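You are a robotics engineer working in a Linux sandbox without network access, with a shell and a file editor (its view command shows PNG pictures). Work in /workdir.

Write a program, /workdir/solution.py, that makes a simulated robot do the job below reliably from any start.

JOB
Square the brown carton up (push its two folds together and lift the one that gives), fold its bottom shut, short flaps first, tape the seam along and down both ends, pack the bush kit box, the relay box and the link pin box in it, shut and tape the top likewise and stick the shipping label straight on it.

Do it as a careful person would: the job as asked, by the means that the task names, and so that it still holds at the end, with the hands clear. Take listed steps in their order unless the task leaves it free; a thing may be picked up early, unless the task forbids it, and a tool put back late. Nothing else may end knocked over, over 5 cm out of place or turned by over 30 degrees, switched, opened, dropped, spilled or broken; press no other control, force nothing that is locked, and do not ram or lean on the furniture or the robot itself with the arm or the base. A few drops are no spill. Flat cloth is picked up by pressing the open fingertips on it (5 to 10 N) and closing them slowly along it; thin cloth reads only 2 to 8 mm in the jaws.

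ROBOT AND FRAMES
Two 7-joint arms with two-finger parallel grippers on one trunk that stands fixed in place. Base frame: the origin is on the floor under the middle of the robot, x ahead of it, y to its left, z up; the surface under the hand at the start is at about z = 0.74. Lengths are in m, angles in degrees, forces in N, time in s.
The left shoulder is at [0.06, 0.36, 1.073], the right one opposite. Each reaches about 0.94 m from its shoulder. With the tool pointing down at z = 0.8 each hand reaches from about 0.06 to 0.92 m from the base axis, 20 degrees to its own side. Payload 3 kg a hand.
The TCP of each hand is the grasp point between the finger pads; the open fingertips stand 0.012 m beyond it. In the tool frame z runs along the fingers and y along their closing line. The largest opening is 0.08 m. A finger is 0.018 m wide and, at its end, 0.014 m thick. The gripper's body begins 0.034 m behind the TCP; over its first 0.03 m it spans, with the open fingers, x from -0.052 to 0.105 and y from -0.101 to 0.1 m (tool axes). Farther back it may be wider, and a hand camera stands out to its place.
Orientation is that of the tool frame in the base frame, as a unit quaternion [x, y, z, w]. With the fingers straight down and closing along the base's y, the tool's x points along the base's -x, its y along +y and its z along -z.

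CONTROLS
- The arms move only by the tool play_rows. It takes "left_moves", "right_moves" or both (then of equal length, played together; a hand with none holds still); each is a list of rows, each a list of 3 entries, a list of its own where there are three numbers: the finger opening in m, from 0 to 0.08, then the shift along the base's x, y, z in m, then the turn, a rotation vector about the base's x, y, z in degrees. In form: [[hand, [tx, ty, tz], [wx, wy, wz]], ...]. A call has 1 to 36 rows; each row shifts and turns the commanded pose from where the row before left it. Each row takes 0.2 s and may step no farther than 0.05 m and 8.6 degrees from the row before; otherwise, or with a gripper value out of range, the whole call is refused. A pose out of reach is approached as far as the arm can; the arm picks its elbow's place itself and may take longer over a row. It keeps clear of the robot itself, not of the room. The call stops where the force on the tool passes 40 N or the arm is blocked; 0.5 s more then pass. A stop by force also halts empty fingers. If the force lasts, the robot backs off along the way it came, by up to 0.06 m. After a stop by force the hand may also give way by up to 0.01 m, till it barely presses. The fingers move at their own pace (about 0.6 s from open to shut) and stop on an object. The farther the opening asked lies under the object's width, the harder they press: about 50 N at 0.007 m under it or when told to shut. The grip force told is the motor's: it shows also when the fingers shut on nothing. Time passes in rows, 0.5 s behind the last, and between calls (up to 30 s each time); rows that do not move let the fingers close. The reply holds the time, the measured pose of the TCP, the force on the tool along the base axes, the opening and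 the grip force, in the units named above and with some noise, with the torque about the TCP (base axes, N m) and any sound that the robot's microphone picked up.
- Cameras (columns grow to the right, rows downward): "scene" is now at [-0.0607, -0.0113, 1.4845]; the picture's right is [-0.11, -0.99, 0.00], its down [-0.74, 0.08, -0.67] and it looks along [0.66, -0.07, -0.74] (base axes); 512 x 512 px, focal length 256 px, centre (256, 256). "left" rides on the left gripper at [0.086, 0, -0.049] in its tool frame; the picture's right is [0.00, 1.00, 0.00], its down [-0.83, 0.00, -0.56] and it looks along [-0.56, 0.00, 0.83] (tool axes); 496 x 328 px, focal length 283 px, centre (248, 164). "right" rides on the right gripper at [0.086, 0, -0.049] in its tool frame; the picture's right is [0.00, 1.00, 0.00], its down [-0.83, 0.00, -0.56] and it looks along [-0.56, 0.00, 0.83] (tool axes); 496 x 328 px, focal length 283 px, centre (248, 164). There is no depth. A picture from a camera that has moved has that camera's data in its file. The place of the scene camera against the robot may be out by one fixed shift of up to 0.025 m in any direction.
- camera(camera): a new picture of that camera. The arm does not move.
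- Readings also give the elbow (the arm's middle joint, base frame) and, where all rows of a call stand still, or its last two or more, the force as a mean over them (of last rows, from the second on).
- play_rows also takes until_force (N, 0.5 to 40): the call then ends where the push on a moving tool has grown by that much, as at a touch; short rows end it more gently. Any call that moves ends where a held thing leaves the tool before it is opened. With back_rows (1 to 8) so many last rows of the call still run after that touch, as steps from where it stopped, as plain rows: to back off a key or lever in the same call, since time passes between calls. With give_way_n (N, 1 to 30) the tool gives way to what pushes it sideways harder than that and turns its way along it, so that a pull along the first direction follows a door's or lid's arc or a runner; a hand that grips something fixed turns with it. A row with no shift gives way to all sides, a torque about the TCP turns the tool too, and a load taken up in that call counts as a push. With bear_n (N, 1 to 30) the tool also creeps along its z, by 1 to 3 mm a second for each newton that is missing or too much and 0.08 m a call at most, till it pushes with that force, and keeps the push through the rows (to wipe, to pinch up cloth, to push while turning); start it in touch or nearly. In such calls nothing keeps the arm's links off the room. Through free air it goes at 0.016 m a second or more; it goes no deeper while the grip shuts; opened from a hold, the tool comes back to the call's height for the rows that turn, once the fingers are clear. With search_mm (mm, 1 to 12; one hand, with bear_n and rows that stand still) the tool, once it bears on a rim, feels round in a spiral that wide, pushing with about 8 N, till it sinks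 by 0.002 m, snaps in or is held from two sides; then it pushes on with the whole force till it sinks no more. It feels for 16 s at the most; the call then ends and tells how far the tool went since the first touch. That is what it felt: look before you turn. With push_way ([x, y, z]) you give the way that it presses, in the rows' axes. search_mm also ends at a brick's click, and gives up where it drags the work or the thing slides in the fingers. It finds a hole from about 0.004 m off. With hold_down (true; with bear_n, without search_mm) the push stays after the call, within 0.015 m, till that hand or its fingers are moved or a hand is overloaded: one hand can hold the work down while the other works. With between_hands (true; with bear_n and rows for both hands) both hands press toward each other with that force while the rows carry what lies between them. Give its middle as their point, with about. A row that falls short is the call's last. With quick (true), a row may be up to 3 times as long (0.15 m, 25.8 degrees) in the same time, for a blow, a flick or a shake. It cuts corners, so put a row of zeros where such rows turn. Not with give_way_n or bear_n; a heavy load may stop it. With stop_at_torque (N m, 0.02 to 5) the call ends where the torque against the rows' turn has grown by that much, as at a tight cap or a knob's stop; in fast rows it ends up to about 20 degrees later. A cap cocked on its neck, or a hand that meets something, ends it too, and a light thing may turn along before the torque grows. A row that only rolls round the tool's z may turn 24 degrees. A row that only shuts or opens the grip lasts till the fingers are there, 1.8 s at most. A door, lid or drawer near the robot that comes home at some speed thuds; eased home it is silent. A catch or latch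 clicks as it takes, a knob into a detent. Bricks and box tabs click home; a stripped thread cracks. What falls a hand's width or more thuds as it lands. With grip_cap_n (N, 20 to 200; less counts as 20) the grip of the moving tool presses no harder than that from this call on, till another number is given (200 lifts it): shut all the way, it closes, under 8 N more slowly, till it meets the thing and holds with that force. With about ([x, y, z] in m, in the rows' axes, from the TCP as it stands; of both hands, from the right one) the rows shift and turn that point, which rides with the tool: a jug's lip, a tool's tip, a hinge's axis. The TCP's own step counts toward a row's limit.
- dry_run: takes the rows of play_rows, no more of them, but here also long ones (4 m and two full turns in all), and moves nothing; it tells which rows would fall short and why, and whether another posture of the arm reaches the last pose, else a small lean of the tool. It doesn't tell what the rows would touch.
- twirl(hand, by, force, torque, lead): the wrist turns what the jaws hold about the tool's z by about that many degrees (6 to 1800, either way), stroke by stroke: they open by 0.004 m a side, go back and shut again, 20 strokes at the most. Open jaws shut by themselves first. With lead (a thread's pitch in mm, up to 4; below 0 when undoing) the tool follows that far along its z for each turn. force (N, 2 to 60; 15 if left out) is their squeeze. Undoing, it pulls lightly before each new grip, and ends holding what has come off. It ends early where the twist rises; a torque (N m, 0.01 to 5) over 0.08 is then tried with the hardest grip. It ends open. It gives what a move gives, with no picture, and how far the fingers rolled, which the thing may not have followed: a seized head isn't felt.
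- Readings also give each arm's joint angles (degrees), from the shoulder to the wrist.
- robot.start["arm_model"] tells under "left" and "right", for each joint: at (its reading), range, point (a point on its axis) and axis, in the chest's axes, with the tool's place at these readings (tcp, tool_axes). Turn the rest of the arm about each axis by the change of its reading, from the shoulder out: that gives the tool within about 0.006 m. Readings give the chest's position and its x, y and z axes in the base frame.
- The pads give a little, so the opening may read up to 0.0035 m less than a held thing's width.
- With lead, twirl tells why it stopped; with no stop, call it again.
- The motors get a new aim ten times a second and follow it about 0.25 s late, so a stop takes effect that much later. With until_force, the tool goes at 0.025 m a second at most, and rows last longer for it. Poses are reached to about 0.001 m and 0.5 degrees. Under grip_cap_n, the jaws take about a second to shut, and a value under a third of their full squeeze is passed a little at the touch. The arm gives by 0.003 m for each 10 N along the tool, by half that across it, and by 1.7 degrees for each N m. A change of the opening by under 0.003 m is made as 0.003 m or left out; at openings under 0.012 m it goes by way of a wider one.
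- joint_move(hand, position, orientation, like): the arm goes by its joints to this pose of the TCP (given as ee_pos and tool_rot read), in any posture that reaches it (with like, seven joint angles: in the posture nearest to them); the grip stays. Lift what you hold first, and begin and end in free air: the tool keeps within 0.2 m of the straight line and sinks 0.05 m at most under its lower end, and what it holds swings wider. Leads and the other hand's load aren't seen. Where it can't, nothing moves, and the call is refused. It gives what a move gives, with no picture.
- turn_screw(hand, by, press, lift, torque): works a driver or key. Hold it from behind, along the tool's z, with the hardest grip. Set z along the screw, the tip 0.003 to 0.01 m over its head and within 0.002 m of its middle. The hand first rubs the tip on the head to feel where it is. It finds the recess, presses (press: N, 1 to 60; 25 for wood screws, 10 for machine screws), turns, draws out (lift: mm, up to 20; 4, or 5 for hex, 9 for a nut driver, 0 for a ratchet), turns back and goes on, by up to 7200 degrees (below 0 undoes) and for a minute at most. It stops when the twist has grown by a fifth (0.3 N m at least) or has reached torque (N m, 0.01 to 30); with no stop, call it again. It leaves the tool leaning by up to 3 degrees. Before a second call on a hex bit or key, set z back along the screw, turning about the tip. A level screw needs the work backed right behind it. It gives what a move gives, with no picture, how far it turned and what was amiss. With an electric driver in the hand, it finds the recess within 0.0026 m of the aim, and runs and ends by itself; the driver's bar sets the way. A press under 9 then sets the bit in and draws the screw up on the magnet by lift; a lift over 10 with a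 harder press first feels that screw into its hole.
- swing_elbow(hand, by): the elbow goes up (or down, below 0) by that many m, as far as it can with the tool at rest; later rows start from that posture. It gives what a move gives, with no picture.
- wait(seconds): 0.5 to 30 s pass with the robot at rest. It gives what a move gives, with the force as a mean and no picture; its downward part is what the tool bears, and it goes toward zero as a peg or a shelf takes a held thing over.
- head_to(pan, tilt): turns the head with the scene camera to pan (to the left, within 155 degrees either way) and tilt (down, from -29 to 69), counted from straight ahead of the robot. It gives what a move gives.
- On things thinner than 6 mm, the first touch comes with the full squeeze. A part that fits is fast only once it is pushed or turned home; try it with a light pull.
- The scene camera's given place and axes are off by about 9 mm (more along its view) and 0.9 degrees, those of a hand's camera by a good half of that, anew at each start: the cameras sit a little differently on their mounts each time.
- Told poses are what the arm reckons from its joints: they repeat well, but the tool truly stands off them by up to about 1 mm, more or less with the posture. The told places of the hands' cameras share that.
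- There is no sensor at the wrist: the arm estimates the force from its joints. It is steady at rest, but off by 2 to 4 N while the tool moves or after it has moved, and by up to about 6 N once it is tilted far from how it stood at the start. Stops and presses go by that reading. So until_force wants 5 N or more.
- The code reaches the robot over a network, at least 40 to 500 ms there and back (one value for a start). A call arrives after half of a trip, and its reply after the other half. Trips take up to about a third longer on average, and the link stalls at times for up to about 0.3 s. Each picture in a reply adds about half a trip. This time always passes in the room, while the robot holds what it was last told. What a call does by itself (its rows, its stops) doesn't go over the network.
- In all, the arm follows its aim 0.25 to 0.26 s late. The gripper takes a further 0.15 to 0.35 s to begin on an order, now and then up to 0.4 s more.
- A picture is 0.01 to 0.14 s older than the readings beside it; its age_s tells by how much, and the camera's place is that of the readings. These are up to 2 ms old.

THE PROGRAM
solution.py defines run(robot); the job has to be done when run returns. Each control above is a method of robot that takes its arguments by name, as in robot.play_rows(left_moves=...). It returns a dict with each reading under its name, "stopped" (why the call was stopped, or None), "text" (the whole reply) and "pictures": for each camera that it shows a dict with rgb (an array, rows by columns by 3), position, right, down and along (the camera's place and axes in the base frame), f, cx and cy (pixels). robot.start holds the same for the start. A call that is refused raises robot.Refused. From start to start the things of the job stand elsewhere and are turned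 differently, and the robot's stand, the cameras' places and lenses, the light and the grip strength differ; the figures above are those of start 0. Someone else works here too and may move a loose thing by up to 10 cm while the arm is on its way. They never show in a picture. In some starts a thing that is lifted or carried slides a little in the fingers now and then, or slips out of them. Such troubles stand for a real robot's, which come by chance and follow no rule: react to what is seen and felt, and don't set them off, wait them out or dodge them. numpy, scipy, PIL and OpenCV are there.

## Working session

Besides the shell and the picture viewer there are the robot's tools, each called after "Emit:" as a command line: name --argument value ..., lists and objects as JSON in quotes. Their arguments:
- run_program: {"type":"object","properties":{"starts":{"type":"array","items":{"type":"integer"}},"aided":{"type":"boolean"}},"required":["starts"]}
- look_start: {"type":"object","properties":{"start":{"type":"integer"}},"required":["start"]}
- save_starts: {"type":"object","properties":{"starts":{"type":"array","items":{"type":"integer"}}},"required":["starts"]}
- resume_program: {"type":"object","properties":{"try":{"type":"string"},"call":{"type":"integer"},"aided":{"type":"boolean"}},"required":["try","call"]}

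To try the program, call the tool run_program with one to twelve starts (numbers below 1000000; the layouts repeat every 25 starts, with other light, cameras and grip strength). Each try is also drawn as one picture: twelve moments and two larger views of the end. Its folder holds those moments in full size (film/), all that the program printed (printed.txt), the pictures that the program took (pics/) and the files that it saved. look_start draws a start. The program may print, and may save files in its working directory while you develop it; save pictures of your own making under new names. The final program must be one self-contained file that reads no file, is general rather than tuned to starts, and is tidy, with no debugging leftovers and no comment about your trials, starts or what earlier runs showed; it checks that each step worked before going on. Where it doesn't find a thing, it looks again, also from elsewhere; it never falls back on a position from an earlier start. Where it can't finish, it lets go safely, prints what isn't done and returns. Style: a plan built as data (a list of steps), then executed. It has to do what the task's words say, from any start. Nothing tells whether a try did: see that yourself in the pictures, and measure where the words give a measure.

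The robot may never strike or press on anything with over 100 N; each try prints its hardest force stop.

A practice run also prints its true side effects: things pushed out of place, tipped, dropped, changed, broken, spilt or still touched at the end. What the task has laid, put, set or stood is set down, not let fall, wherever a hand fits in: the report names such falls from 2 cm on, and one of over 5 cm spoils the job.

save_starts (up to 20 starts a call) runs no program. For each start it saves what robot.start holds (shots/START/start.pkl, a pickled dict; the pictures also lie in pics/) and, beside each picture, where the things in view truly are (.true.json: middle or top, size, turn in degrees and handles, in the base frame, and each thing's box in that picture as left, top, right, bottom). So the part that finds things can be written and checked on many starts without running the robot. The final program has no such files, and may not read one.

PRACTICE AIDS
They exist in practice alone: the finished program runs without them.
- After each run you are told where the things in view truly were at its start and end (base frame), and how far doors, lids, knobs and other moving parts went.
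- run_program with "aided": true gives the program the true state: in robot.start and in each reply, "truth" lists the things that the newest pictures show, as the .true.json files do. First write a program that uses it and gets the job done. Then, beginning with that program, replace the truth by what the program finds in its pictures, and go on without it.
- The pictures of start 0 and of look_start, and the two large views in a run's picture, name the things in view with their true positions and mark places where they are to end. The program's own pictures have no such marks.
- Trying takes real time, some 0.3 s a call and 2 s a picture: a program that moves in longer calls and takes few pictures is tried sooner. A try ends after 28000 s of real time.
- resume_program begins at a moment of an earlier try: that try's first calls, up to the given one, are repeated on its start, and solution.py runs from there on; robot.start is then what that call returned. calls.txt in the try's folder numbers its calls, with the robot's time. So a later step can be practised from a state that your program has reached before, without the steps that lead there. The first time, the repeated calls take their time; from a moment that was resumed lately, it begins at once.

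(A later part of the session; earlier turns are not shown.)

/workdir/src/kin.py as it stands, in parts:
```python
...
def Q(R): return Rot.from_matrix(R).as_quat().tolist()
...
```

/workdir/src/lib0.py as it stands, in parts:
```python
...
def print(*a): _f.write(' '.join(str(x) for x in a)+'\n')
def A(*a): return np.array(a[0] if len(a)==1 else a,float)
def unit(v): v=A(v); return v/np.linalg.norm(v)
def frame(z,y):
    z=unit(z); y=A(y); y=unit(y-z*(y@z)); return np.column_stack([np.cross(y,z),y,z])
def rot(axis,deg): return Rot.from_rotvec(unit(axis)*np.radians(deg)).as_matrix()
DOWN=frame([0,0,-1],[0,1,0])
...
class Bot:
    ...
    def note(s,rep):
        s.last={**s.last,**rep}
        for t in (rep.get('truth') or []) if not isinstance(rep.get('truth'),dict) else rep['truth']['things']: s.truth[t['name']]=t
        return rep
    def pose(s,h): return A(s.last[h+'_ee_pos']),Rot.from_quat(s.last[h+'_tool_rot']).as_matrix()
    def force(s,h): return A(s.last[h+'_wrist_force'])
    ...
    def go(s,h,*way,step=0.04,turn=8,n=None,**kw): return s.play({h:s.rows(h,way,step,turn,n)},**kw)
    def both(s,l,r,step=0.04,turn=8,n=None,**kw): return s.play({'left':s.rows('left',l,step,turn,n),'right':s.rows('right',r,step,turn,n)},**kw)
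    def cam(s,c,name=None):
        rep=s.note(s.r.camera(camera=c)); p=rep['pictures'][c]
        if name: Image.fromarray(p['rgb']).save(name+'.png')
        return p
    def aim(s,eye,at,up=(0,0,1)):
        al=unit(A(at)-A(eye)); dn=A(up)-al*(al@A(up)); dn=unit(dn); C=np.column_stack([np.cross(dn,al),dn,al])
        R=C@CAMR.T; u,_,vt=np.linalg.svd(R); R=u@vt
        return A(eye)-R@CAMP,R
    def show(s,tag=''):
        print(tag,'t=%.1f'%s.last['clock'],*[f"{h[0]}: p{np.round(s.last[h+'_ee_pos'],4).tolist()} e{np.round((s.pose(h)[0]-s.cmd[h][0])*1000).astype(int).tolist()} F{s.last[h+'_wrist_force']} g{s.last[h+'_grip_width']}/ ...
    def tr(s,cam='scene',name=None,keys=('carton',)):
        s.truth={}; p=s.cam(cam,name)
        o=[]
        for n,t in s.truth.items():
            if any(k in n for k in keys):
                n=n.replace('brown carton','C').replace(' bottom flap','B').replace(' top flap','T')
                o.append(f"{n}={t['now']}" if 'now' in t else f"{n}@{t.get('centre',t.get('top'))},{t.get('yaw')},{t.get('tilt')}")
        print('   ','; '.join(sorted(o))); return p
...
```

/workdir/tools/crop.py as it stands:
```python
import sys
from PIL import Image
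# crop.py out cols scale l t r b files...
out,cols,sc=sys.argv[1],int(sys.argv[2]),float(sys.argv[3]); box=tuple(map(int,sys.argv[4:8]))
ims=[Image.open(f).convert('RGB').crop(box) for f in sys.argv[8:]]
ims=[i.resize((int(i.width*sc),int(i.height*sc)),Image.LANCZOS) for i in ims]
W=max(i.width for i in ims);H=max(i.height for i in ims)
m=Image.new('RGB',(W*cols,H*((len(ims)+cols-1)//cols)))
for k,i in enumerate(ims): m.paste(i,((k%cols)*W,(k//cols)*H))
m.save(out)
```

```bash
cd /workdir && cat > src/ex10.py <<'E'
u=A(np.cos(np.radians(-97)),np.sin(np.radians(-97)),0); a=np.cross(Z,u)
c=A(0.715,0.066,0.743); K=c+0.11*u-0.008*a
RL0=frame(-Z,np.cross(-Z,-u)); RR0=frame(-Z,np.cross(-Z,u))
def level(th): t=np.radians(th); return np.degrees(np.arctan2(0.15*np.sin(t),0.22+0.15*np.cos(t)))
def poses(th,ph,F,tl,tr,k,off=0):
    t,p=np.radians(th),np.radians(ph); f=-np.cos(p)*u+np.sin(p)*Z; r=np.cos(t-p)*u+np.sin(t-p)*Z
    Lf=K+0.22*f+off*r; Rf=K+(0.15-off)*r
    dg=unit(Rf-Lf); RL=rot(a,-tl)@RL0; RR=rot(a,tr)@RR0
    return (Lf+RL@A(0.009*k,0,-0.0105*k-0.014*(1-k))+dg*F/1700,RL),(Rf+RR@A(0.009*k,0,-0.0052*k-0.014*(1-k))-dg*F/1700,RR)
def run(robot):
    b=Bot(robot)
    b.note(robot.head_to(pan=0,tilt=42))
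    l,r=poses(2,0,-15,0,0,1)
    b.both([(l[0]+Z*0.1,l[1],0.04),l],[(r[0]+Z*0.1,r[1],0.04),r]); b.show('down')
    def st(tag): print(tag,*[f"{h} F {b.force(h)@u:.1f} {b.force(h)[2]:.1f} e {(b.pose(h)[0]-b.cmd[h][0])@u*1000:.1f} {(b.pose(h)[0]-b.cmd[h][0])[2]*1000:.1f};" for h in('left','right')],b.last['left_joint angles'],b.last['right_joint angles'])
    def to(th,ph,F,tl,tr,k=1,off=0,n=4,look=False):
        l,r=poses(th,ph,F,tl,tr,k,off); b.both([l],[r],n=n); st('th %d'%th)
        if look: b.tr(name='s%d'%th,keys=('left wall',))
    to(2,0,28,0,0,n=8); to(6,0,28,0,0); to(12,0,20,0,0); to(25,0,12,0,0); to(40,6,9,3,3); to(55,16,8,8,10)
    to(70,27,7,12,16); to(90,34,7,20,22); to(105,39,7,32,32,look=True); to(120,42,7,48,48,0.7,0.002); to(135,43,8,65,65,0.3,0.004,look=True)
    to(135,43,12,80,80,0,0.006,look=True)
    mid=(b.cmd['left'][0]+b.cmd['right'][0])/2; L,R=b.cmd['left'],b.cmd['right']
    def carry(Q,to,n=None):
        b.both([(to+Q@(L[0]-mid),Q@L[1])],[(to+Q@(R[0]-mid),Q@R[1])],n=n,turn=6); st('carry')
    top=mid+Z*0.06
    carry(np.eye(3),top)
    L=(L[0],rot(a,-10)@L[1]); R=(R[0],rot(a,10)@R[1])
    carry(rot(-u,45),top+A(0.03,0,0)); b.tr(name='r45',keys=('left wall','brown carton@'))
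    carry(rot(-u,90),top+A(0.06,0,0)); b.tr(name='r90')
    carry(rot(-u,90),A(top[0]+0.06,top[1],0.74+0.125+0.008+0.002)); b.tr(name='d')
    for k in range(4):
        b.both([(b.cmd['left'][0]-0.025*u,None)],[(b.cmd['right'][0]+0.025*u,None)],step=0.01); st('rel'); b.tr(name='e%d'%k,keys=('left wall',))
    b.both([(b.cmd['left'][0]+0.2*Z,None)],[(b.cmd['right'][0]+0.2*Z,None)]); b.tr(name='end')
E
cat src/lib0.py src/kin.py src/ex10.py > solution.py
```

```text
(no output)
```

Emit:
run_program --starts '[0]' --aided true

```text
start 0: the program ran to its end; ended at 40 s after 34 calls; force stops 0; side effects: none; picture: runs/018_start0/film.png
truly, at the start (base frame, m): bush kit box middle [0.807, -0.333, 0.758], turned 5.0 degrees; brown carton inside top [0.671, 0.071, 0.818], turned -97.0 degrees; relay box middle [0.65, 0.245, 0.758], turned -128.0 degrees; link pin box middle [0.824, 0.265, 0.755], turned -10.0 degrees; shipping label middle [0.933, -0.275, 0.815], turned -71.0 degrees; brown carton back bottom flap middle [0.609, -0.072, 0.751], turned to 0.0 degrees (shut 90.0, open 0.0); brown carton back wall middle [0.697, -0.083, 0.751], turned to 178.0 degrees (shut 90.0, open 0.0); brown carton left bottom flap middle [0.635, 0.111, 0.748], turned to 0.0 degrees (shut 90.0, open 0.0); brown carton back top flap middle [0.785, -0.094, 0.751], turned to 0.0 degrees (shut 90.0, open 0.0); brown carton front bottom flap middle [0.627, 0.076, 0.742], turned to 0.0 degrees (shut 90.0, open 0.0); brown carton left wall middle [0.719, 0.101, 0.748], turned to 2.0 degrees (shut 90.0, open 0.0); brown carton left top flap middle [0.804, 0.09, 0.748], turned to 0.0 degrees (shut 90.0, open 0.0); brown carton front top flap middle [0.803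, 0.055, 0.742], turned to 0.0 degrees (shut 90.0, open 0.0); label feeder middle [0.958, -0.266, 0.777], turned -71.0 degrees; red tape gun middle [0.818, 0.395, 0.769], turned -4.0 degrees
truly, at the end (base frame, m): brown carton middle [0.71, 0.089, 0.866], turned -138.0 degrees; bush kit box middle [0.807, -0.333, 0.758], turned 5.0 degrees; relay box middle [0.65, 0.245, 0.758], turned -128.0 degrees; link pin box middle [0.824, 0.265, 0.755], turned -10.0 degrees; shipping label middle [0.933, -0.275, 0.815], turned -71.0 degrees; brown carton right bottom flap middle [0.687, -0.033, 0.951], turned to -0.0 degrees (shut 90.0, open 0.0); brown carton left bottom flap middle [0.853, 0.117, 0.951], turned to 0.0 degrees (shut 90.0, open 0.0); brown carton front bottom flap middle [0.71, 0.089, 0.955], turned to 0.1 degrees (shut 90.0, open 0.0); brown carton back bottom flap middle [0.83, -0.006, 0.955], turned to 0.0 degrees (shut 90.0, open 0.0); brown carton right wall middle [0.687, -0.033, 0.866], turned to 100.0 degrees (shut 90.0, open 0.0); brown carton left wall middle [0.853, 0.117, 0.866], turned to 100.0 degrees (shut 90.0, open 0.0); brown carton back wall middle [0.83, -0.006, 0.866], turned to 80.0 degrees (shut 90.0, open 0.0); brown carton right top flap middle [0.687, -0.033, 0.782], turned to -0.0 degrees (shut 90.0, open 0.0); brown carton left top flap middle [0.853, 0.117, 0.782], turned to 0.0 degrees (shut 90.0, open 0.0); brown carton front top flap middle [0.71, 0.089, 0.778], turned to 0.0 degrees (shut 90.0, open 0.0); brown carton back top flap middle [0.83, -0.006, 0.778], turned to 0.0 degrees (shut 90.0, open 0.0)
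truly, parts that move: brown carton back bottom flap turns from 90 (shut) to 0 (open) degrees: 0 at the start, 0 to 0 on the way, 0 at the end; brown carton back wall turns from 90 (shut) to 0 (open) degrees: 178 at the start, 45 to 178 on the way, 80 at the end; brown carton left bottom flap turns from 90 (shut) to 0 (open) degrees: 0 at the start, 0 to 0 on the way, 0 at the end; brown carton back top flap turns from 90 (shut) to 0 (open) degrees: 0 at the start, 0 to 0 on the way, 0 at the end; brown carton front bottom flap turns from 90 (shut) to 0 (open) degrees: 0 at the start, 0 to 0.1 on the way, 0.1 at the end; brown carton left wall turns from 90 (shut) to 0 (open) degrees: 2 at the start, 2 to 135 on the way, 100 at the end; brown carton left top flap turns from 90 (shut) to 0 (open) degrees: 0 at the start, 0 to 0 on the way, 0 at the end; brown carton front top flap turns from 90 (shut) to 0 (open) degrees: 0 at the start, 0 to 0 on the way, 0 at the end
```

```bash
cd /workdir && tools/L; r=$(ls -d runs/*/ | tail -1); python tools/crop.py view/a.png 3 1.8 90 110 420 330 $r/s135.png $r/r45.png $r/r90.png $r/d.png $r/e1.png $r/end.png
```

```text
/workdir/runs/018_start0/
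down t=5.0 l: p[0.7233, 0.1934, 0.7545] e[1, 0, 1] F[-1.2, -1.0, -0.4] g0.0399/0.0 r: p[0.6735, -0.2088, 0.754] e[0, 0, 0] F[0.1, 0.2, 0.6] g0.0399/0.0
th 2 left F -29.1 1.2 e -17.2 0.9; right F 31.3 4.2 e 15.6 0.7; [6.5, 50.8, 9.5, 91.2, -13.3, 39.2, -73.8] [5.6, 44.3, 9.2, 104.1, -13.5, 33.1, -59.3]
th 6 left F -29.0 0.3 e -17.4 -0.1; right F 30.3 0.8 e 15.7 -0.9; [6.5, 50.9, 9.4, 91.2, -13.3, 39.2, -73.8] [5.5, 43.3, 9.4, 104.3, -13.4, 33.9, -59.3]
th 12 left F -21.3 -1.3 e -12.9 -0.5; right F 21.7 1.2 e 11.4 -0.2; [6.3, 50.7, 9.6, 91.6, -13.2, 38.9, -73.9] [5.2, 41.3, 10.0, 105.1, -12.9, 35.1, -59.5]
th 25 left F -14.4 -1.9 e -8.9 -0.7; right F 13.0 1.8 e 7.5 1.4; [6.0, 50.7, 9.8, 91.7, -13.0, 38.8, -74.2] [5.0, 37.9, 11.2, 105.3, -11.9, 38.3, -59.6]
th 40 left F -11.1 -2.6 e -7.1 0.2; right F 11.4 2.8 e 5.6 3.2; [3.0, 48.0, 12.7, 93.4, -10.6, 39.5, -77.0] [3.1, 35.8, 13.9, 105.8, -9.1, 38.7, -61.5]
th 55 left F -6.1 -1.5 e -3.8 0.8; right F 4.7 0.5 e 2.4 2.1; [-0.9, 44.4, 17.2, 95.1, -6.3, 41.3, -80.5] [-2.2, 35.3, 19.2, 107.9, -2.9, 34.7, -67.3]
th 70 left F -3.0 -1.5 e -1.3 0.5; right F 0.8 -1.7 e 0.6 0.6; [-3.4, 41.2, 21.0, 95.9, -2.6, 43.4, -82.5] [-7.0, 35.6, 24.2, 109.2, 2.4, 32.1, -72.6]
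th 90 left F -1.3 -2.6 e -0.5 1.0; right F 1.7 -3.5 e 0.1 0.7; [-8.7, 40.7, 26.9, 96.4, 4.2, 44.2, -87.9] [-10.1, 35.7, 29.4, 108.6, 7.3, 31.5, -75.6]
th 105 left F -2.6 -2.1 e -1.4 1.1; right F 1.5 -3.6 e 1.0 0.1; [-16.2, 42.8, 34.5, 96.7, 13.3, 44.8, -96.1] [-17.2, 38.9, 38.2, 108.7, 15.1, 28.6, -83.5]
    C left wall=110.5
th 120 left F -2.4 -3.0 e -1.2 0.7; right F 0.6 -2.5 e 0.0 1.0; [-24.3, 47.9, 42.4, 96.0, 24.8, 47.2, -107.4] [-26.7, 47.8, 51.1, 108.2, 26.2, 24.4, -97.6]
th 135 left F -16.8 -3.0 e -10.9 1.2; right F 16.6 -4.3 e 8.3 1.3; [-32.2, 56.4, 49.3, 93.5, 32.5, 52.9, -116.4] [-34.7, 63.4, 62.9, 106.1, 31.0, 22.0, -110.8]
    C left wall=135.0
th 135 left F -15.4 -2.4 e -9.4 1.4; right F 12.3 -0.9 e 7.4 1.3; [-36.1, 65.7, 53.7, 90.1, 37.4, 59.2, -122.4] [-41.0, 78.5, 70.0, 104.7, 32.4, 24.7, -122.2]
    C left wall=135.0
carry left F -14.7 -3.7 e -9.7 0.9; right F 13.3 -6.0 e 7.1 -0.8; [-38.6, 60.1, 56.8, 92.7, 39.1, 60.0, -118.8] [-42.9, 72.9, 73.4, 107.5, 33.5, 24.3, -117.5]
carry left F -14.7 -2.3 e -9.5 1.6; right F 11.8 -4.3 e 6.6 -0.9; [-32.2, 66.0, 51.6, 80.5, 47.5, 69.4, -76.9] [-39.3, 75.1, 70.4, 98.8, 46.3, 34.7, -84.3]
    C left wall=135.0
carry left F -14.6 -1.1 e -9.3 1.7; right F 12.9 -4.0 e 6.7 -0.7; [-24.5, 68.2, 44.8, 68.7, 50.6, 74.6, -29.9] [-32.8, 69.7, 63.4, 91.0, 53.6, 41.4, -39.5]
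    C back wall=45.0; C backB=0.0; C frontB=0.1; C frontT=0.0; C inside@[0.739, -0.006, 0.993],-146.0,None; C left wall=135.0; C leftB=0.0; C leftT=0.0; C right wall=135.0; C rightB=-0.0; C rightT=-0.0; C@[0.696, 0.057, 0.948],-14
carry left F -13.7 -1.3 e -9.3 2.6; right F 11.8 -3.6 e 6.7 -0.3; [-21.2, 77.4, 42.3, 61.2, 48.4, 76.0, -33.2] [-29.7, 77.4, 59.4, 86.1, 51.6, 43.3, -44.2]
    C back wall=45.0; C backB=0.0; C frontB=0.1; C frontT=0.0; C inside@[0.739, -0.007, 0.913],-146.0,None; C left wall=135.0; C leftB=0.0; C leftT=0.0; C right wall=135.0; C rightB=-0.0; C rightT=-0.0; C@[0.697, 0.057, 0.868],-14
rel left F -1.2 -3.7 e -0.7 1.0; right F 0.3 -1.7 e -0.5 0.9; [-21.8, 78.0, 41.6, 59.4, 47.2, 78.7, -32.3] [-31.9, 76.4, 58.9, 87.8, 51.3, 44.8, -44.2]
    C left wall=122.2
rel left F 0.6 -3.2 e -0.7 0.7; right F -0.7 -2.4 e -0.2 0.4; [-23.0, 78.5, 41.0, 57.6, 46.5, 81.2, -31.7] [-34.8, 75.3, 58.3, 89.8, 50.9, 46.5, -44.2]
    C left wall=102.9
rel left F -0.3 -3.1 e -0.6 0.9; right F -1.0 -2.3 e -0.9 0.9; [-24.0, 79.4, 40.4, 55.1, 45.7, 83.9, -30.9] [-37.5, 74.2, 57.7, 91.4, 50.4, 48.2, -44.1]
    C left wall=100.0
rel left F -1.6 -3.4 e -1.3 0.9; right F -2.1 -1.9 e -0.5 0.8; [-24.8, 80.7, 39.8, 51.9, 44.9, 86.9, -29.9] [-40.1, 73.2, 57.0, 92.8, 49.8, 50.1, -44.1]
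    C left wall=100.0
    C back wall=80.0; C backB=0.0; C frontB=0.1; C frontT=0.0; C inside@[0.761, 0.032, 0.911],-138.0,None; C left wall=100.0; C leftB=0.0; C leftT=0.0; C right wall=100.0; C rightB=-0.0; C rightT=-0.0; C@[0.71, 0.089, 0.866],-138.
```

View /workdir/view/a.png

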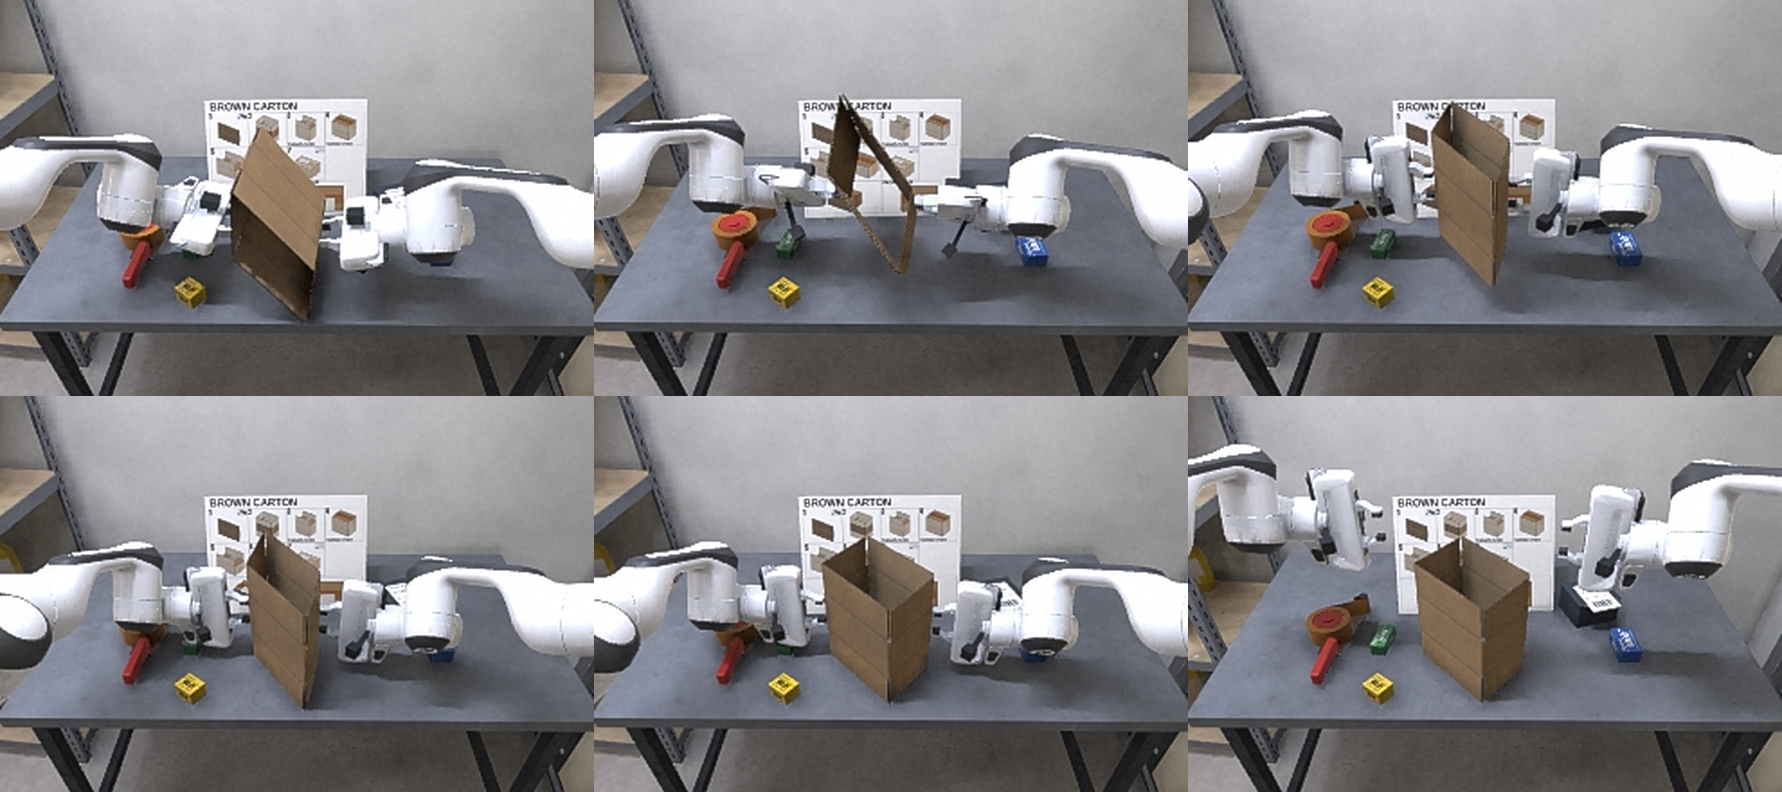

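```bash
cd /workdir && cat runs/018_start0/calls.txt | sed -n 15,26p | tr '\n' ';'; cat >> src/lib0.py <<'E'
def dirv(deg): return A(np.cos(np.radians(deg)),np.sin(np.radians(deg)),0)
def status(b,tag): print(tag,*[f"{h[0]} F{np.round(b.force(h)).astype(int).tolist()} e{np.round((b.pose(h)[0]-b.cmd[h][0])*1000).astype(int).tolist()} q{np.round(b.last[h+'_joint angles']).astype(int).tolist()};" for h in('left','right')])
E
cat > src/ex11.py <<'E'
def run(robot):
    b=Bot(robot); b.grip={'left':0.04,'right':0.04}
    u=dirv(-97)
    L,R=b.cmd['left'],b.cmd['right']; L=(L[0]+u*0.008,L[1]); R=(R[0]-u*0.008,R[1]); b.cmd={'left':L,'right':R}
    b.cmd={h:b.pose(h) for h in b.cmd}; L,R=b.cmd['left'],b.cmd['right']
    b.cmd={'left':(L[0]+u*0.0093,L[1]),'right':(R[0]-u*0.0067,R[1])}; L,R=b.cmd['left'],b.cmd['right']
    mid=(L[0]+R[0])/2
    def carry(yaw,tool,to,open=0):
        Q=rot(Z,yaw); T=rot(Z,tool); d=Q@u
        tl=L[0]+L[1][:,2]*0.014; tr=R[0]+R[1][:,2]*0.014
        b.both([(to+Q@(tl-mid)-(T@L[1])[:,2]*0.014-d*open,T@L[1])],[(to+Q@(tr-mid)-(T@R[1])[:,2]*0.014+d*open,T@R[1])],turn=4,step=0.015); status(b,'carry')
    carry(24,14,A(0.71,0.03,mid[2])); carry(48,28,A(0.69,0.03,mid[2])); b.tr(name='a',keys=('left wall','front wall'))
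    g=A(0.69,0.03,0.875)
    carry(48,28,g)
    for o in (0.02,0.04,0.06,0.09): carry(48,28,g,o); b.tr(name='b',keys=('left wall',))
    b.both([(b.cmd['left'][0]+0.2*Z,None)],[(b.cmd['right'][0]+0.2*Z,None)]); b.tr(name='end')
    b.both([(A(0.6,0.17,1.15),frame([0,-1,0],[1,0,0]),0.0)],[(A(0.6,-0.2,1.15),frame([0,1,0],[1,0,0]),0.08)]); status(b,'look')
E
cat src/lib0.py src/kin.py src/ex11.py > solution.py
```

```text
15 21.9 s camera;16 23.5 s play_rows;17 23.6 s camera;18 24.8 s play_rows;19 27.2 s play_rows;20 27.3 s camera;21 29.7 s play_rows;22 29.8 s camera;23 31.2 s play_rows;24 31.3 s camera;25 32.7 s play_rows;26 32.9 s camera;
```

Emit:
resume_program --try "018_start0" --call 22 --aided true

```text
start 0: the program ran to its end; ended at 46 s after 15 calls; force stops 0; side effects: none; picture: runs/019_start0/film.png
truly, at the start (base frame, m): bush kit box middle [0.807, -0.333, 0.758], turned 5.0 degrees; brown carton inside top [0.671, 0.071, 0.818], turned -97.0 degrees; relay box middle [0.65, 0.245, 0.758], turned -128.0 degrees; link pin box middle [0.824, 0.265, 0.755], turned -10.0 degrees; shipping label middle [0.933, -0.275, 0.815], turned -71.0 degrees; brown carton back bottom flap middle [0.609, -0.072, 0.751], turned to 0.0 degrees (shut 90.0, open 0.0); brown carton back wall middle [0.697, -0.083, 0.751], turned to 178.0 degrees (shut 90.0, open 0.0); brown carton left bottom flap middle [0.635, 0.111, 0.748], turned to 0.0 degrees (shut 90.0, open 0.0); brown carton back top flap middle [0.785, -0.094, 0.751], turned to 0.0 degrees (shut 90.0, open 0.0); brown carton front bottom flap middle [0.627, 0.076, 0.742], turned to 0.0 degrees (shut 90.0, open 0.0); brown carton left wall middle [0.719, 0.101, 0.748], turned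 to 2.0 degrees (shut 90.0, open 0.0); brown carton left top flap middle [0.804, 0.09, 0.748], turned to 0.0 degrees (shut 90.0, open 0.0); brown carton front top flap middle [0.803, 0.055, 0.742], turned to 0.0 degrees (shut 90.0, open 0.0); label feeder middle [0.958, -0.266, 0.777], turned -71.0 degrees; red tape gun middle [0.818, 0.395, 0.769], turned -4.0 degrees
truly, at the end (base frame, m): brown carton middle [0.617, 0.028, 0.866], turned -86.0 degrees; bush kit box middle [0.807, -0.333, 0.758], turned 5.0 degrees; brown carton inside top [0.693, 0.033, 0.911], turned -86.0 degrees; relay box middle [0.65, 0.245, 0.758], turned -128.0 degrees; link pin box middle [0.824, 0.265, 0.755], turned -10.0 degrees; shipping label middle [0.933, -0.275, 0.815], turned -71.0 degrees; brown carton left bottom flap middle [0.684, 0.156, 0.951], turned to 0.0 degrees (shut 90.0, open 0.0); brown carton front bottom flap middle [0.617, 0.028, 0.955], turned to 0.1 degrees (shut 90.0, open 0.0); brown carton right bottom flap middle [0.7, -0.067, 0.951], turned to 0.0 degrees (shut 90.0, open 0.0); brown carton back bottom flap middle [0.767, 0.061, 0.955], turned to -0.0 degrees (shut 90.0, open 0.0); brown carton left wall middle [0.684, 0.156, 0.866], turned to 98.7 degrees (shut 90.0, open 0.0); brown carton right wall middle [0.7, -0.067, 0.866], turned to 98.7 degrees (shut 90.0, open 0.0); brown carton back wall middle [0.767, 0.061, 0.866], turned to 81.3 degrees (shut 90.0, open 0.0); brown carton left top flap middle [0.684, 0.156, 0.782], turned to 0.0 degrees (shut 90.0, open 0.0); brown carton front top flap middle [0.617, 0.028, 0.778], turned to 0.1 degrees (shut 90.0, open 0.0); brown carton right top flap middle [0.7, -0.067, 0.782], turned to -0.0 degrees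 (shut 90.0, open 0.0)
truly, parts that move: brown carton back bottom flap turns from 90 (shut) to 0 (open) degrees: 0 at the start, 0 to 0 on the way, -0 at the end; brown carton back wall turns from 90 (shut) to 0 (open) degrees: 178 at the start, 45 to 178 on the way, 81.3 at the end; brown carton left bottom flap turns from 90 (shut) to 0 (open) degrees: 0 at the start, 0 to 0 on the way, 0 at the end; brown carton back top flap turns from 90 (shut) to 0 (open) degrees: 0 at the start, 0 to 0.1 on the way, 0.1 at the end; brown carton front bottom flap turns from 90 (shut) to 0 (open) degrees: 0 at the start, 0 to 0.1 on the way, 0.1 at the end; brown carton left wall turns from 90 (shut) to 0 (open) degrees: 2 at the start, 2 to 135 on the way, 98.7 at the end; brown carton left top flap turns from 90 (shut) to 0 (open) degrees: 0 at the start, 0 to 0 on the way, 0 at the end; brown carton front top flap turns from 90 (shut) to 0 (open) degrees: 0 at the start, 0 to 0.1 on the way, 0.1 at the end
```

```bash
cd /workdir && tools/L; r=$(ls -d runs/*/ | tail -1); python tools/crop.py view/a.png 3 1.8 90 110 420 330 $r/a.png $r/b.png $r/end.png; cat $r/calls.txt | tail -8| tr '\n' ';'
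```

```text
/workdir/runs/019_start0/
carry l F[-2, 17, -1] e[0, 9, -1] q[-40, 53, 54, 107, 71, 53, -51]; r F[-1, -15, -5] e[0, -9, 0] q[-31, 69, 59, 86, 44, 59, -32];
carry l F[-10, 19, -1] e[-2, 9, -1] q[-48, 49, 64, 122, 96, 42, -73]; r F[8, -18, -5] e[4, -11, -1] q[-19, 77, 55, 60, 34, 80, -23];
    C left wall=135.0
carry l F[-12, 19, 2] e[-3, 8, -1] q[-43, 58, 55, 118, 93, 44, -79]; r F[7, -17, -4] e[3, -11, 0] q[-15, 86, 52, 51, 32, 83, -26];
carry l F[-2, 1, -3] e[-2, 0, -1] q[-44, 57, 56, 121, 93, 44, -79]; r F[-3, 1, -1] e[-3, 1, 2] q[-12, 89, 52, 44, 32, 87, -24];
    C left wall=127.6
carry l F[-1, 1, -2] e[-2, 0, -2] q[-48, 56, 56, 124, 92, 45, -79]; r F[-4, -1, 0] e[-4, 0, 2] q[-6, 95, 54, 26, 30, 94, -20];
    C left wall=110.3
FAR right row 1 (row 1: the arm is stretched; short by 0.011 m and 0.0 degrees)
carry l F[-1, 1, -2] e[0, 0, 0] q[-49, 55, 56, 125, 92, 46, -79]; r F[-4, -1, -1] e[0, 0, 0] q[-6, 95, 54, 26, 29, 94, -20];
    C left wall=106.3
FAR right row 1 (row 1: joint 2 at its end (1 is at the shoulder); short by 0.012 m and 0.0 degrees)
carry l F[1, 0, -3] e[0, 0, 0] q[-51, 54, 56, 127, 91, 46, -80]; r F[-2, -1, 1] e[0, 0, 0] q[-8, 95, 56, 29, 27, 93, -20];
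    C left wall=100.2
    C back wall=81.3; C backB=-0.0; C backT=0.1; C frontB=0.1; C frontT=0.1; C inside@[0.693, 0.033, 0.911],-86.0,None; C left wall=98.7; C leftB=0.0; C leftT=0.0; C rightB=0.0; C@[0.617, 0.028, 0.866],-86.0,90; carton leaflet@[1.
look l F[-2, 2, -3] e[0, 1, 1] q[-75, 32, 83, 122, 68, 66, -124]; r F[-3, 1, -1] e[0, 0, 0] q[-62, 13, 61, 122, 80, 85, 53];
30 38.4 s camera;31 39.4 s play_rows;32 39.5 s camera;33 40.5 s play_rows;34 40.6 s camera;35 42.7 s play_rows;36 42.8 s camera;37 46.0 s play_rows;
```

View /workdir/view/a.png

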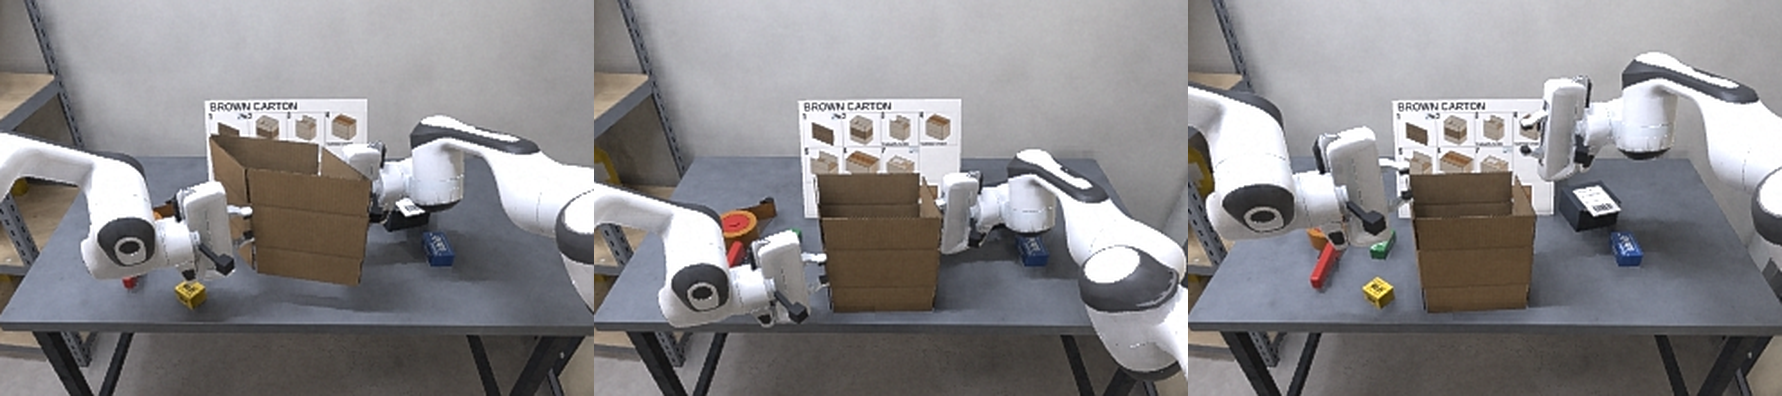

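```bash
cd /workdir && cat > src/ex12.py <<'E'
import pickle
def run(robot):
    b=Bot(robot); out=[]
    b.go('right',b.aim(A(0.52,-0.16,1.2),A(0.52,0.1,1.2)))
    for k,(p,R,g) in enumerate([(A(0.52,0.15,1.12),DOWN,0.0),(A(0.52,0.15,1.12),rot(Z,90)@DOWN,0.0),(A(0.52,0.15,1.12),rot(Z,90)@DOWN,0.08),(A(0.52,0.10,1.2),frame([0,-1,0],[-1,0,0]),0.0)]):
        b.go('left',(p,R,g),(None,None),(None,None)); status(b,'p'); pic=b.cam('right','h%d'%k); out.append((pic,b.pose('left')))
    pickle.dump(out,open('hand.pkl','wb'))
E
cat src/lib0.py src/kin.py src/ex12.py > solution.py
```

```text
(no output)
```

Emit:
resume_program --try "019_start0" --call 37

```text
start 0: the program ran to its end; ended at 63 s after 9 calls; force stops 0; side effects: none; picture: runs/020_start0/film.png
truly, at the start (base frame, m): bush kit box middle [0.807, -0.333, 0.758], turned 5.0 degrees; brown carton inside top [0.671, 0.071, 0.818], turned -97.0 degrees; relay box middle [0.65, 0.245, 0.758], turned -128.0 degrees; link pin box middle [0.824, 0.265, 0.755], turned -10.0 degrees; shipping label middle [0.933, -0.275, 0.815], turned -71.0 degrees; brown carton back bottom flap middle [0.609, -0.072, 0.751], turned to 0.0 degrees (shut 90.0, open 0.0); brown carton back wall middle [0.697, -0.083, 0.751], turned to 178.0 degrees (shut 90.0, open 0.0); brown carton left bottom flap middle [0.635, 0.111, 0.748], turned to 0.0 degrees (shut 90.0, open 0.0); brown carton back top flap middle [0.785, -0.094, 0.751], turned to 0.0 degrees (shut 90.0, open 0.0); brown carton front bottom flap middle [0.627, 0.076, 0.742], turned to 0.0 degrees (shut 90.0, open 0.0); brown carton left wall middle [0.719, 0.101, 0.748], turned to 2.0 degrees (shut 90.0, open 0.0); brown carton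 left top flap middle [0.804, 0.09, 0.748], turned to 0.0 degrees (shut 90.0, open 0.0); brown carton front top flap middle [0.803, 0.055, 0.742], turned to 0.0 degrees (shut 90.0, open 0.0); label feeder middle [0.958, -0.266, 0.777], turned -71.0 degrees; red tape gun middle [0.818, 0.395, 0.769], turned -4.0 degrees
truly, at the end (base frame, m): brown carton middle [0.617, 0.028, 0.866], turned -86.0 degrees; bush kit box middle [0.807, -0.333, 0.758], turned 5.0 degrees; brown carton inside top [0.693, 0.033, 0.911], turned -86.0 degrees; relay box middle [0.65, 0.245, 0.758], turned -128.0 degrees; link pin box middle [0.824, 0.265, 0.755], turned -10.0 degrees; shipping label middle [0.933, -0.275, 0.815], turned -71.0 degrees; brown carton front bottom flap middle [0.617, 0.028, 0.955], turned to 0.1 degrees (shut 90.0, open 0.0); brown carton right bottom flap middle [0.699, -0.067, 0.951], turned to -0.0 degrees (shut 90.0, open 0.0); brown carton left bottom flap middle [0.684, 0.156, 0.951], turned to 0.0 degrees (shut 90.0, open 0.0); brown carton back bottom flap middle [0.767, 0.062, 0.955], turned to -0.0 degrees (shut 90.0, open 0.0); brown carton left wall middle [0.684, 0.156, 0.866], turned to 99.0 degrees (shut 90.0, open 0.0); brown carton back wall middle [0.767, 0.062, 0.866], turned to 81.0 degrees (shut 90.0, open 0.0); brown carton front top flap middle [0.617, 0.028, 0.778], turned to 0.1 degrees (shut 90.0, open 0.0)
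truly, parts that move: brown carton back bottom flap turns from 90 (shut) to 0 (open) degrees: 0 at the start, 0 to 0 on the way, -0 at the end; brown carton back wall turns from 90 (shut) to 0 (open) degrees: 178 at the start, 45 to 178 on the way, 81 at the end; brown carton left bottom flap turns from 90 (shut) to 0 (open) degrees: 0 at the start, 0 to 0 on the way, 0 at the end; brown carton back top flap turns from 90 (shut) to 0 (open) degrees: 0 at the start, 0 to 0.1 on the way, 0.1 at the end; brown carton front bottom flap turns from 90 (shut) to 0 (open) degrees: 0 at the start, 0 to 0.1 on the way, 0.1 at the end; brown carton left wall turns from 90 (shut) to 0 (open) degrees: 2 at the start, 2 to 135 on the way, 99 at the end; brown carton left top flap turns from 90 (shut) to 0 (open) degrees: 0 at the start, 0 to 0 on the way, 0 at the end; brown carton front top flap turns from 90 (shut) to 0 (open) degrees: 0 at the start, 0 to 0.1 on the way, 0.1 at the end
```

```bash
cd /workdir && tools/L; r=$(ls -d runs/*/ | tail -1); cat > tools/hand.py <<E
import pickle,numpy as np,cv2
from PIL import Image
out=pickle.load(open('$r/hand.pkl','rb')); ims=[]
for k,(pic,(p,R)) in enumerate(out):
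    # rectify onto a tool plane, 3 px per mm
    ax=[(0,2,1,0),(1,2,0,0),(1,2,0,0),(1,0,2,-0.05)][k]
    S=2500; W,H=750,620
    i,j=np.meshgrid(np.arange(W),np.arange(H)); P=np.zeros((H,W,3))
    P[...,ax[0]]=(i-W/2)/S; P[...,ax[1]]=(j-H*(0.85 if k<3 else 0.5))/S; P[...,ax[2]]=ax[3]
    Q=P@R.T+p-np.array(pic['position']); z=Q@np.array(pic['along'])
    U=(Q@np.array(pic['right']))/z*pic['f']+pic['cx']; V=(Q@np.array(pic['down']))/z*pic['f']+pic['cy']
    im=cv2.remap(np.ascontiguousarray(pic['rgb']),U.astype('f4'),V.astype('f4'),cv2.INTER_CUBIC)
    for m in range(-10,11):
        x=int(W/2+m*0.02*S); y=int(H*(0.85 if k<3 else 0.5)+m*0.02*S)
        o=im.copy(); cv2.line(o,(x,0),(x,H),(255,0,0) if m==0 else (0,200,0),1); cv2.line(o,(0,y),(W,y),(255,0,0) if m==0 else (0,200,0),1); im=cv2.addWeighted(im,0.6,o,0.4,0)
    ims.append(im)
Image.fromarray(np.vstack([np.hstack(ims[:2]),np.hstack(ims[2:])])).save('view/a.png')
E
python tools/hand.py
```

```text
/workdir/runs/020_start0/
FAR right row 9 (row 9: joint 7 at its end (1 is at the shoulder); short by 0.007 m and 7.0 degrees)
p l F[-1, 1, 0] e[1, -1, -1] q[-118, 11, 145, 122, -7, 67, 30]; r F[-4, 2, -3] e[0, 0, 0] q[-38, -14, 39, 134, 99, 76, 119];
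p l F[0, 0, -1] e[0, -1, -1] q[-126, 10, 152, 122, -6, 68, 119]; r F[-4, 1, -3] e[0, 0, 0] q[-37, -14, 39, 134, 99, 76, 119];
p l F[0, 0, -1] e[0, -1, -1] q[-126, 10, 152, 122, -6, 68, 119]; r F[-3, 1, -3] e[0, 0, 0] q[-37, -14, 39, 134, 99, 76, 119];
p l F[-1, 3, -3] e[0, -1, -1] q[-91, 37, 111, 135, 73, 51, 58]; r F[-5, 1, -3] e[0, 0, 0] q[-37, -14, 39, 134, 99, 76, 119];
```

View /workdir/view/a.png

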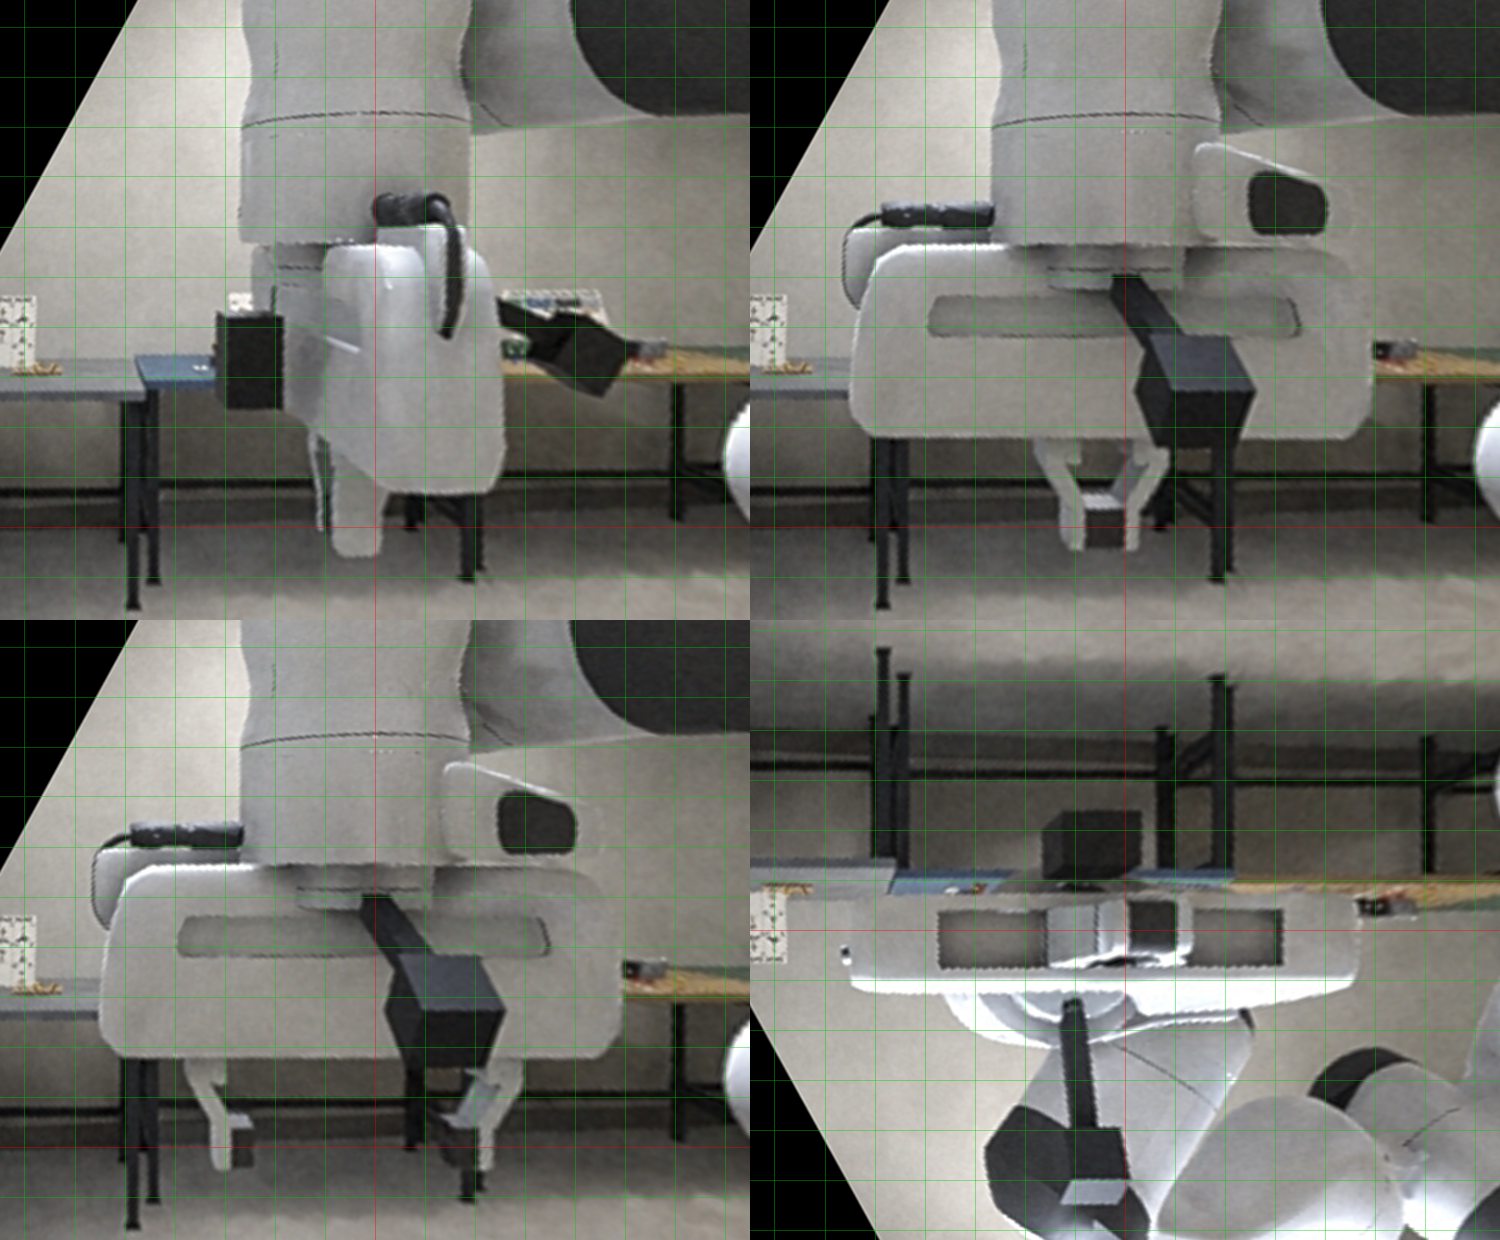

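```bash
cd /workdir && cat > src/ex13.py <<'E'
def run(robot):
    b=Bot(robot)
    u=dirv(-86); v=np.cross(Z,u); C=A(0.692,0.0445,0.916)
    be=np.radians(35); g=0.06
    def pose(s,ang,r):
        n=u*s
        z=n*np.sin(be)-Z*np.cos(be); x=-v; R=np.column_stack([x,np.cross(z,x),z]); up=n*np.cos(be)+Z*np.sin(be)
        t=np.radians(ang); d=n*np.sin(t)+Z*np.cos(t); o=-n*np.cos(t)+Z*np.sin(t)
        tip=C-n*0.11+d*r+o*0.004
        w=0.014*np.clip((55-ang)/20,0,1)
        return tip-up*(g/2+w)-z*0.012,R,g
    l,r=pose(1,-15,0.06),pose(-1,-15,0.06)
    b.both([(l[0]+Z*0.12-u*0.03,l[1],g),l],[(r[0]+Z*0.12+u*0.03,r[1],g),r]); status(b,'pre')
    K=('bottom flap','left wall','front wall')
    def to(ang,r,look=True):
        b.both([pose(1,ang,r)],[pose(-1,ang,r)],step=0.01); status(b,'a%d'%ang)
        if look: b.tr(name='a%d'%ang,keys=K)
    for ang,r in((20,0.055),(45,0.05),(10,0.055),(70,0.048),(90,0.045),(60,0.045),(20,0.05),(70,0.045),(105,0.042),(120,0.04),(135,0.04),(110,0.04),(80,0.045),(40,0.06)): to(ang,r)
    b.both([(b.cmd['left'][0]+Z*0.1-u*0.05,None)],[(b.cmd['right'][0]+Z*0.1+u*0.05,None)]); b.tr(name='end')
E
cat src/lib0.py src/kin.py src/ex13.py > solution.py
```

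```text
(no output)
```

Emit:
resume_program --try "019_start0" --call 36 --aided true

```text
start 0: the program ran to its end; ended at 70 s after 31 calls; force stops 0; side effects: none; picture: runs/021_start0/film.png
truly, at the start (base frame, m): bush kit box middle [0.807, -0.333, 0.758], turned 5.0 degrees; brown carton inside top [0.671, 0.071, 0.818], turned -97.0 degrees; relay box middle [0.65, 0.245, 0.758], turned -128.0 degrees; link pin box middle [0.824, 0.265, 0.755], turned -10.0 degrees; shipping label middle [0.933, -0.275, 0.815], turned -71.0 degrees; brown carton back bottom flap middle [0.609, -0.072, 0.751], turned to 0.0 degrees (shut 90.0, open 0.0); brown carton back wall middle [0.697, -0.083, 0.751], turned to 178.0 degrees (shut 90.0, open 0.0); brown carton left bottom flap middle [0.635, 0.111, 0.748], turned to 0.0 degrees (shut 90.0, open 0.0); brown carton back top flap middle [0.785, -0.094, 0.751], turned to 0.0 degrees (shut 90.0, open 0.0); brown carton front bottom flap middle [0.627, 0.076, 0.742], turned to 0.0 degrees (shut 90.0, open 0.0); brown carton left wall middle [0.719, 0.101, 0.748], turned to 2.0 degrees (shut 90.0, open 0.0); brown carton left top flap middle [0.804, 0.09, 0.748], turned to 0.0 degrees (shut 90.0, open 0.0); brown carton front top flap middle [0.803, 0.055, 0.742], turned to 0.0 degrees (shut 90.0, open 0.0); label feeder middle [0.958, -0.266, 0.777], turned -71.0 degrees; red tape gun middle [0.818, 0.395, 0.769], turned -4.0 degrees
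truly, at the end (base frame, m): brown carton middle [0.615, 0.039, 0.866], turned -86.0 degrees; bush kit box middle [0.807, -0.333, 0.758], turned 5.0 degrees; brown carton inside top [0.692, 0.045, 0.911], turned -86.0 degrees; relay box middle [0.65, 0.245, 0.758], turned -128.0 degrees; link pin box middle [0.824, 0.265, 0.755], turned -10.0 degrees; shipping label middle [0.933, -0.275, 0.815], turned -71.0 degrees; brown carton right bottom flap middle [0.697, -0.033, 0.931], turned to 62.8 degrees (shut 90.0, open 0.0); brown carton left bottom flap middle [0.686, 0.122, 0.93], turned to 64.1 degrees (shut 90.0, open 0.0); brown carton left wall middle [0.684, 0.156, 0.866], turned to 89.7 degrees (shut 90.0, open 0.0); brown carton right wall middle [0.7, -0.067, 0.866], turned to 89.7 degrees (shut 90.0, open 0.0); brown carton back bottom flap middle [0.768, 0.05, 0.955], turned to -0.0 degrees (shut 90.0, open 0.0); brown carton front bottom flap middle [0.615, 0.039, 0.955], turned to 0.1 degrees (shut 90.0, open 0.0); brown carton back wall middle [0.768, 0.05, 0.866], turned to 90.3 degrees (shut 90.0, open 0.0); brown carton left top flap middle [0.684, 0.156, 0.782], turned to 0.0 degrees (shut 90.0, open 0.0); brown carton right top flap middle [0.7, -0.067, 0.782], turned to -0.0 degrees (shut 90.0, open 0.0); brown carton front top flap middle [0.616, 0.039, 0.778], turned to 0.9 degrees (shut 90.0, open 0.0)
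truly, parts that move: brown carton back bottom flap turns from 90 (shut) to 0 (open) degrees: 0 at the start, 0 to 0 on the way, -0 at the end; brown carton back wall turns from 90 (shut) to 0 (open) degrees: 178 at the start, 45 to 178 on the way, 90.3 at the end; brown carton left bottom flap turns from 90 (shut) to 0 (open) degrees: 0 at the start, 0 to 124.4 on the way, 64.1 at the end; brown carton back top flap turns from 90 (shut) to 0 (open) degrees: 0 at the start, 0 to 0.5 on the way, 0.5 at the end; brown carton front bottom flap turns from 90 (shut) to 0 (open) degrees: 0 at the start, 0 to 0.1 on the way, 0.1 at the end; brown carton left wall turns from 90 (shut) to 0 (open) degrees: 2 at the start, 2 to 135 on the way, 89.7 at the end; brown carton left top flap turns from 90 (shut) to 0 (open) degrees: 0 at the start, 0 to 0 on the way, 0 at the end; brown carton front top flap turns from 90 (shut) to 0 (open) degrees: 0 at the start, 0 to 1.4 on the way, 0.9 at the end
```

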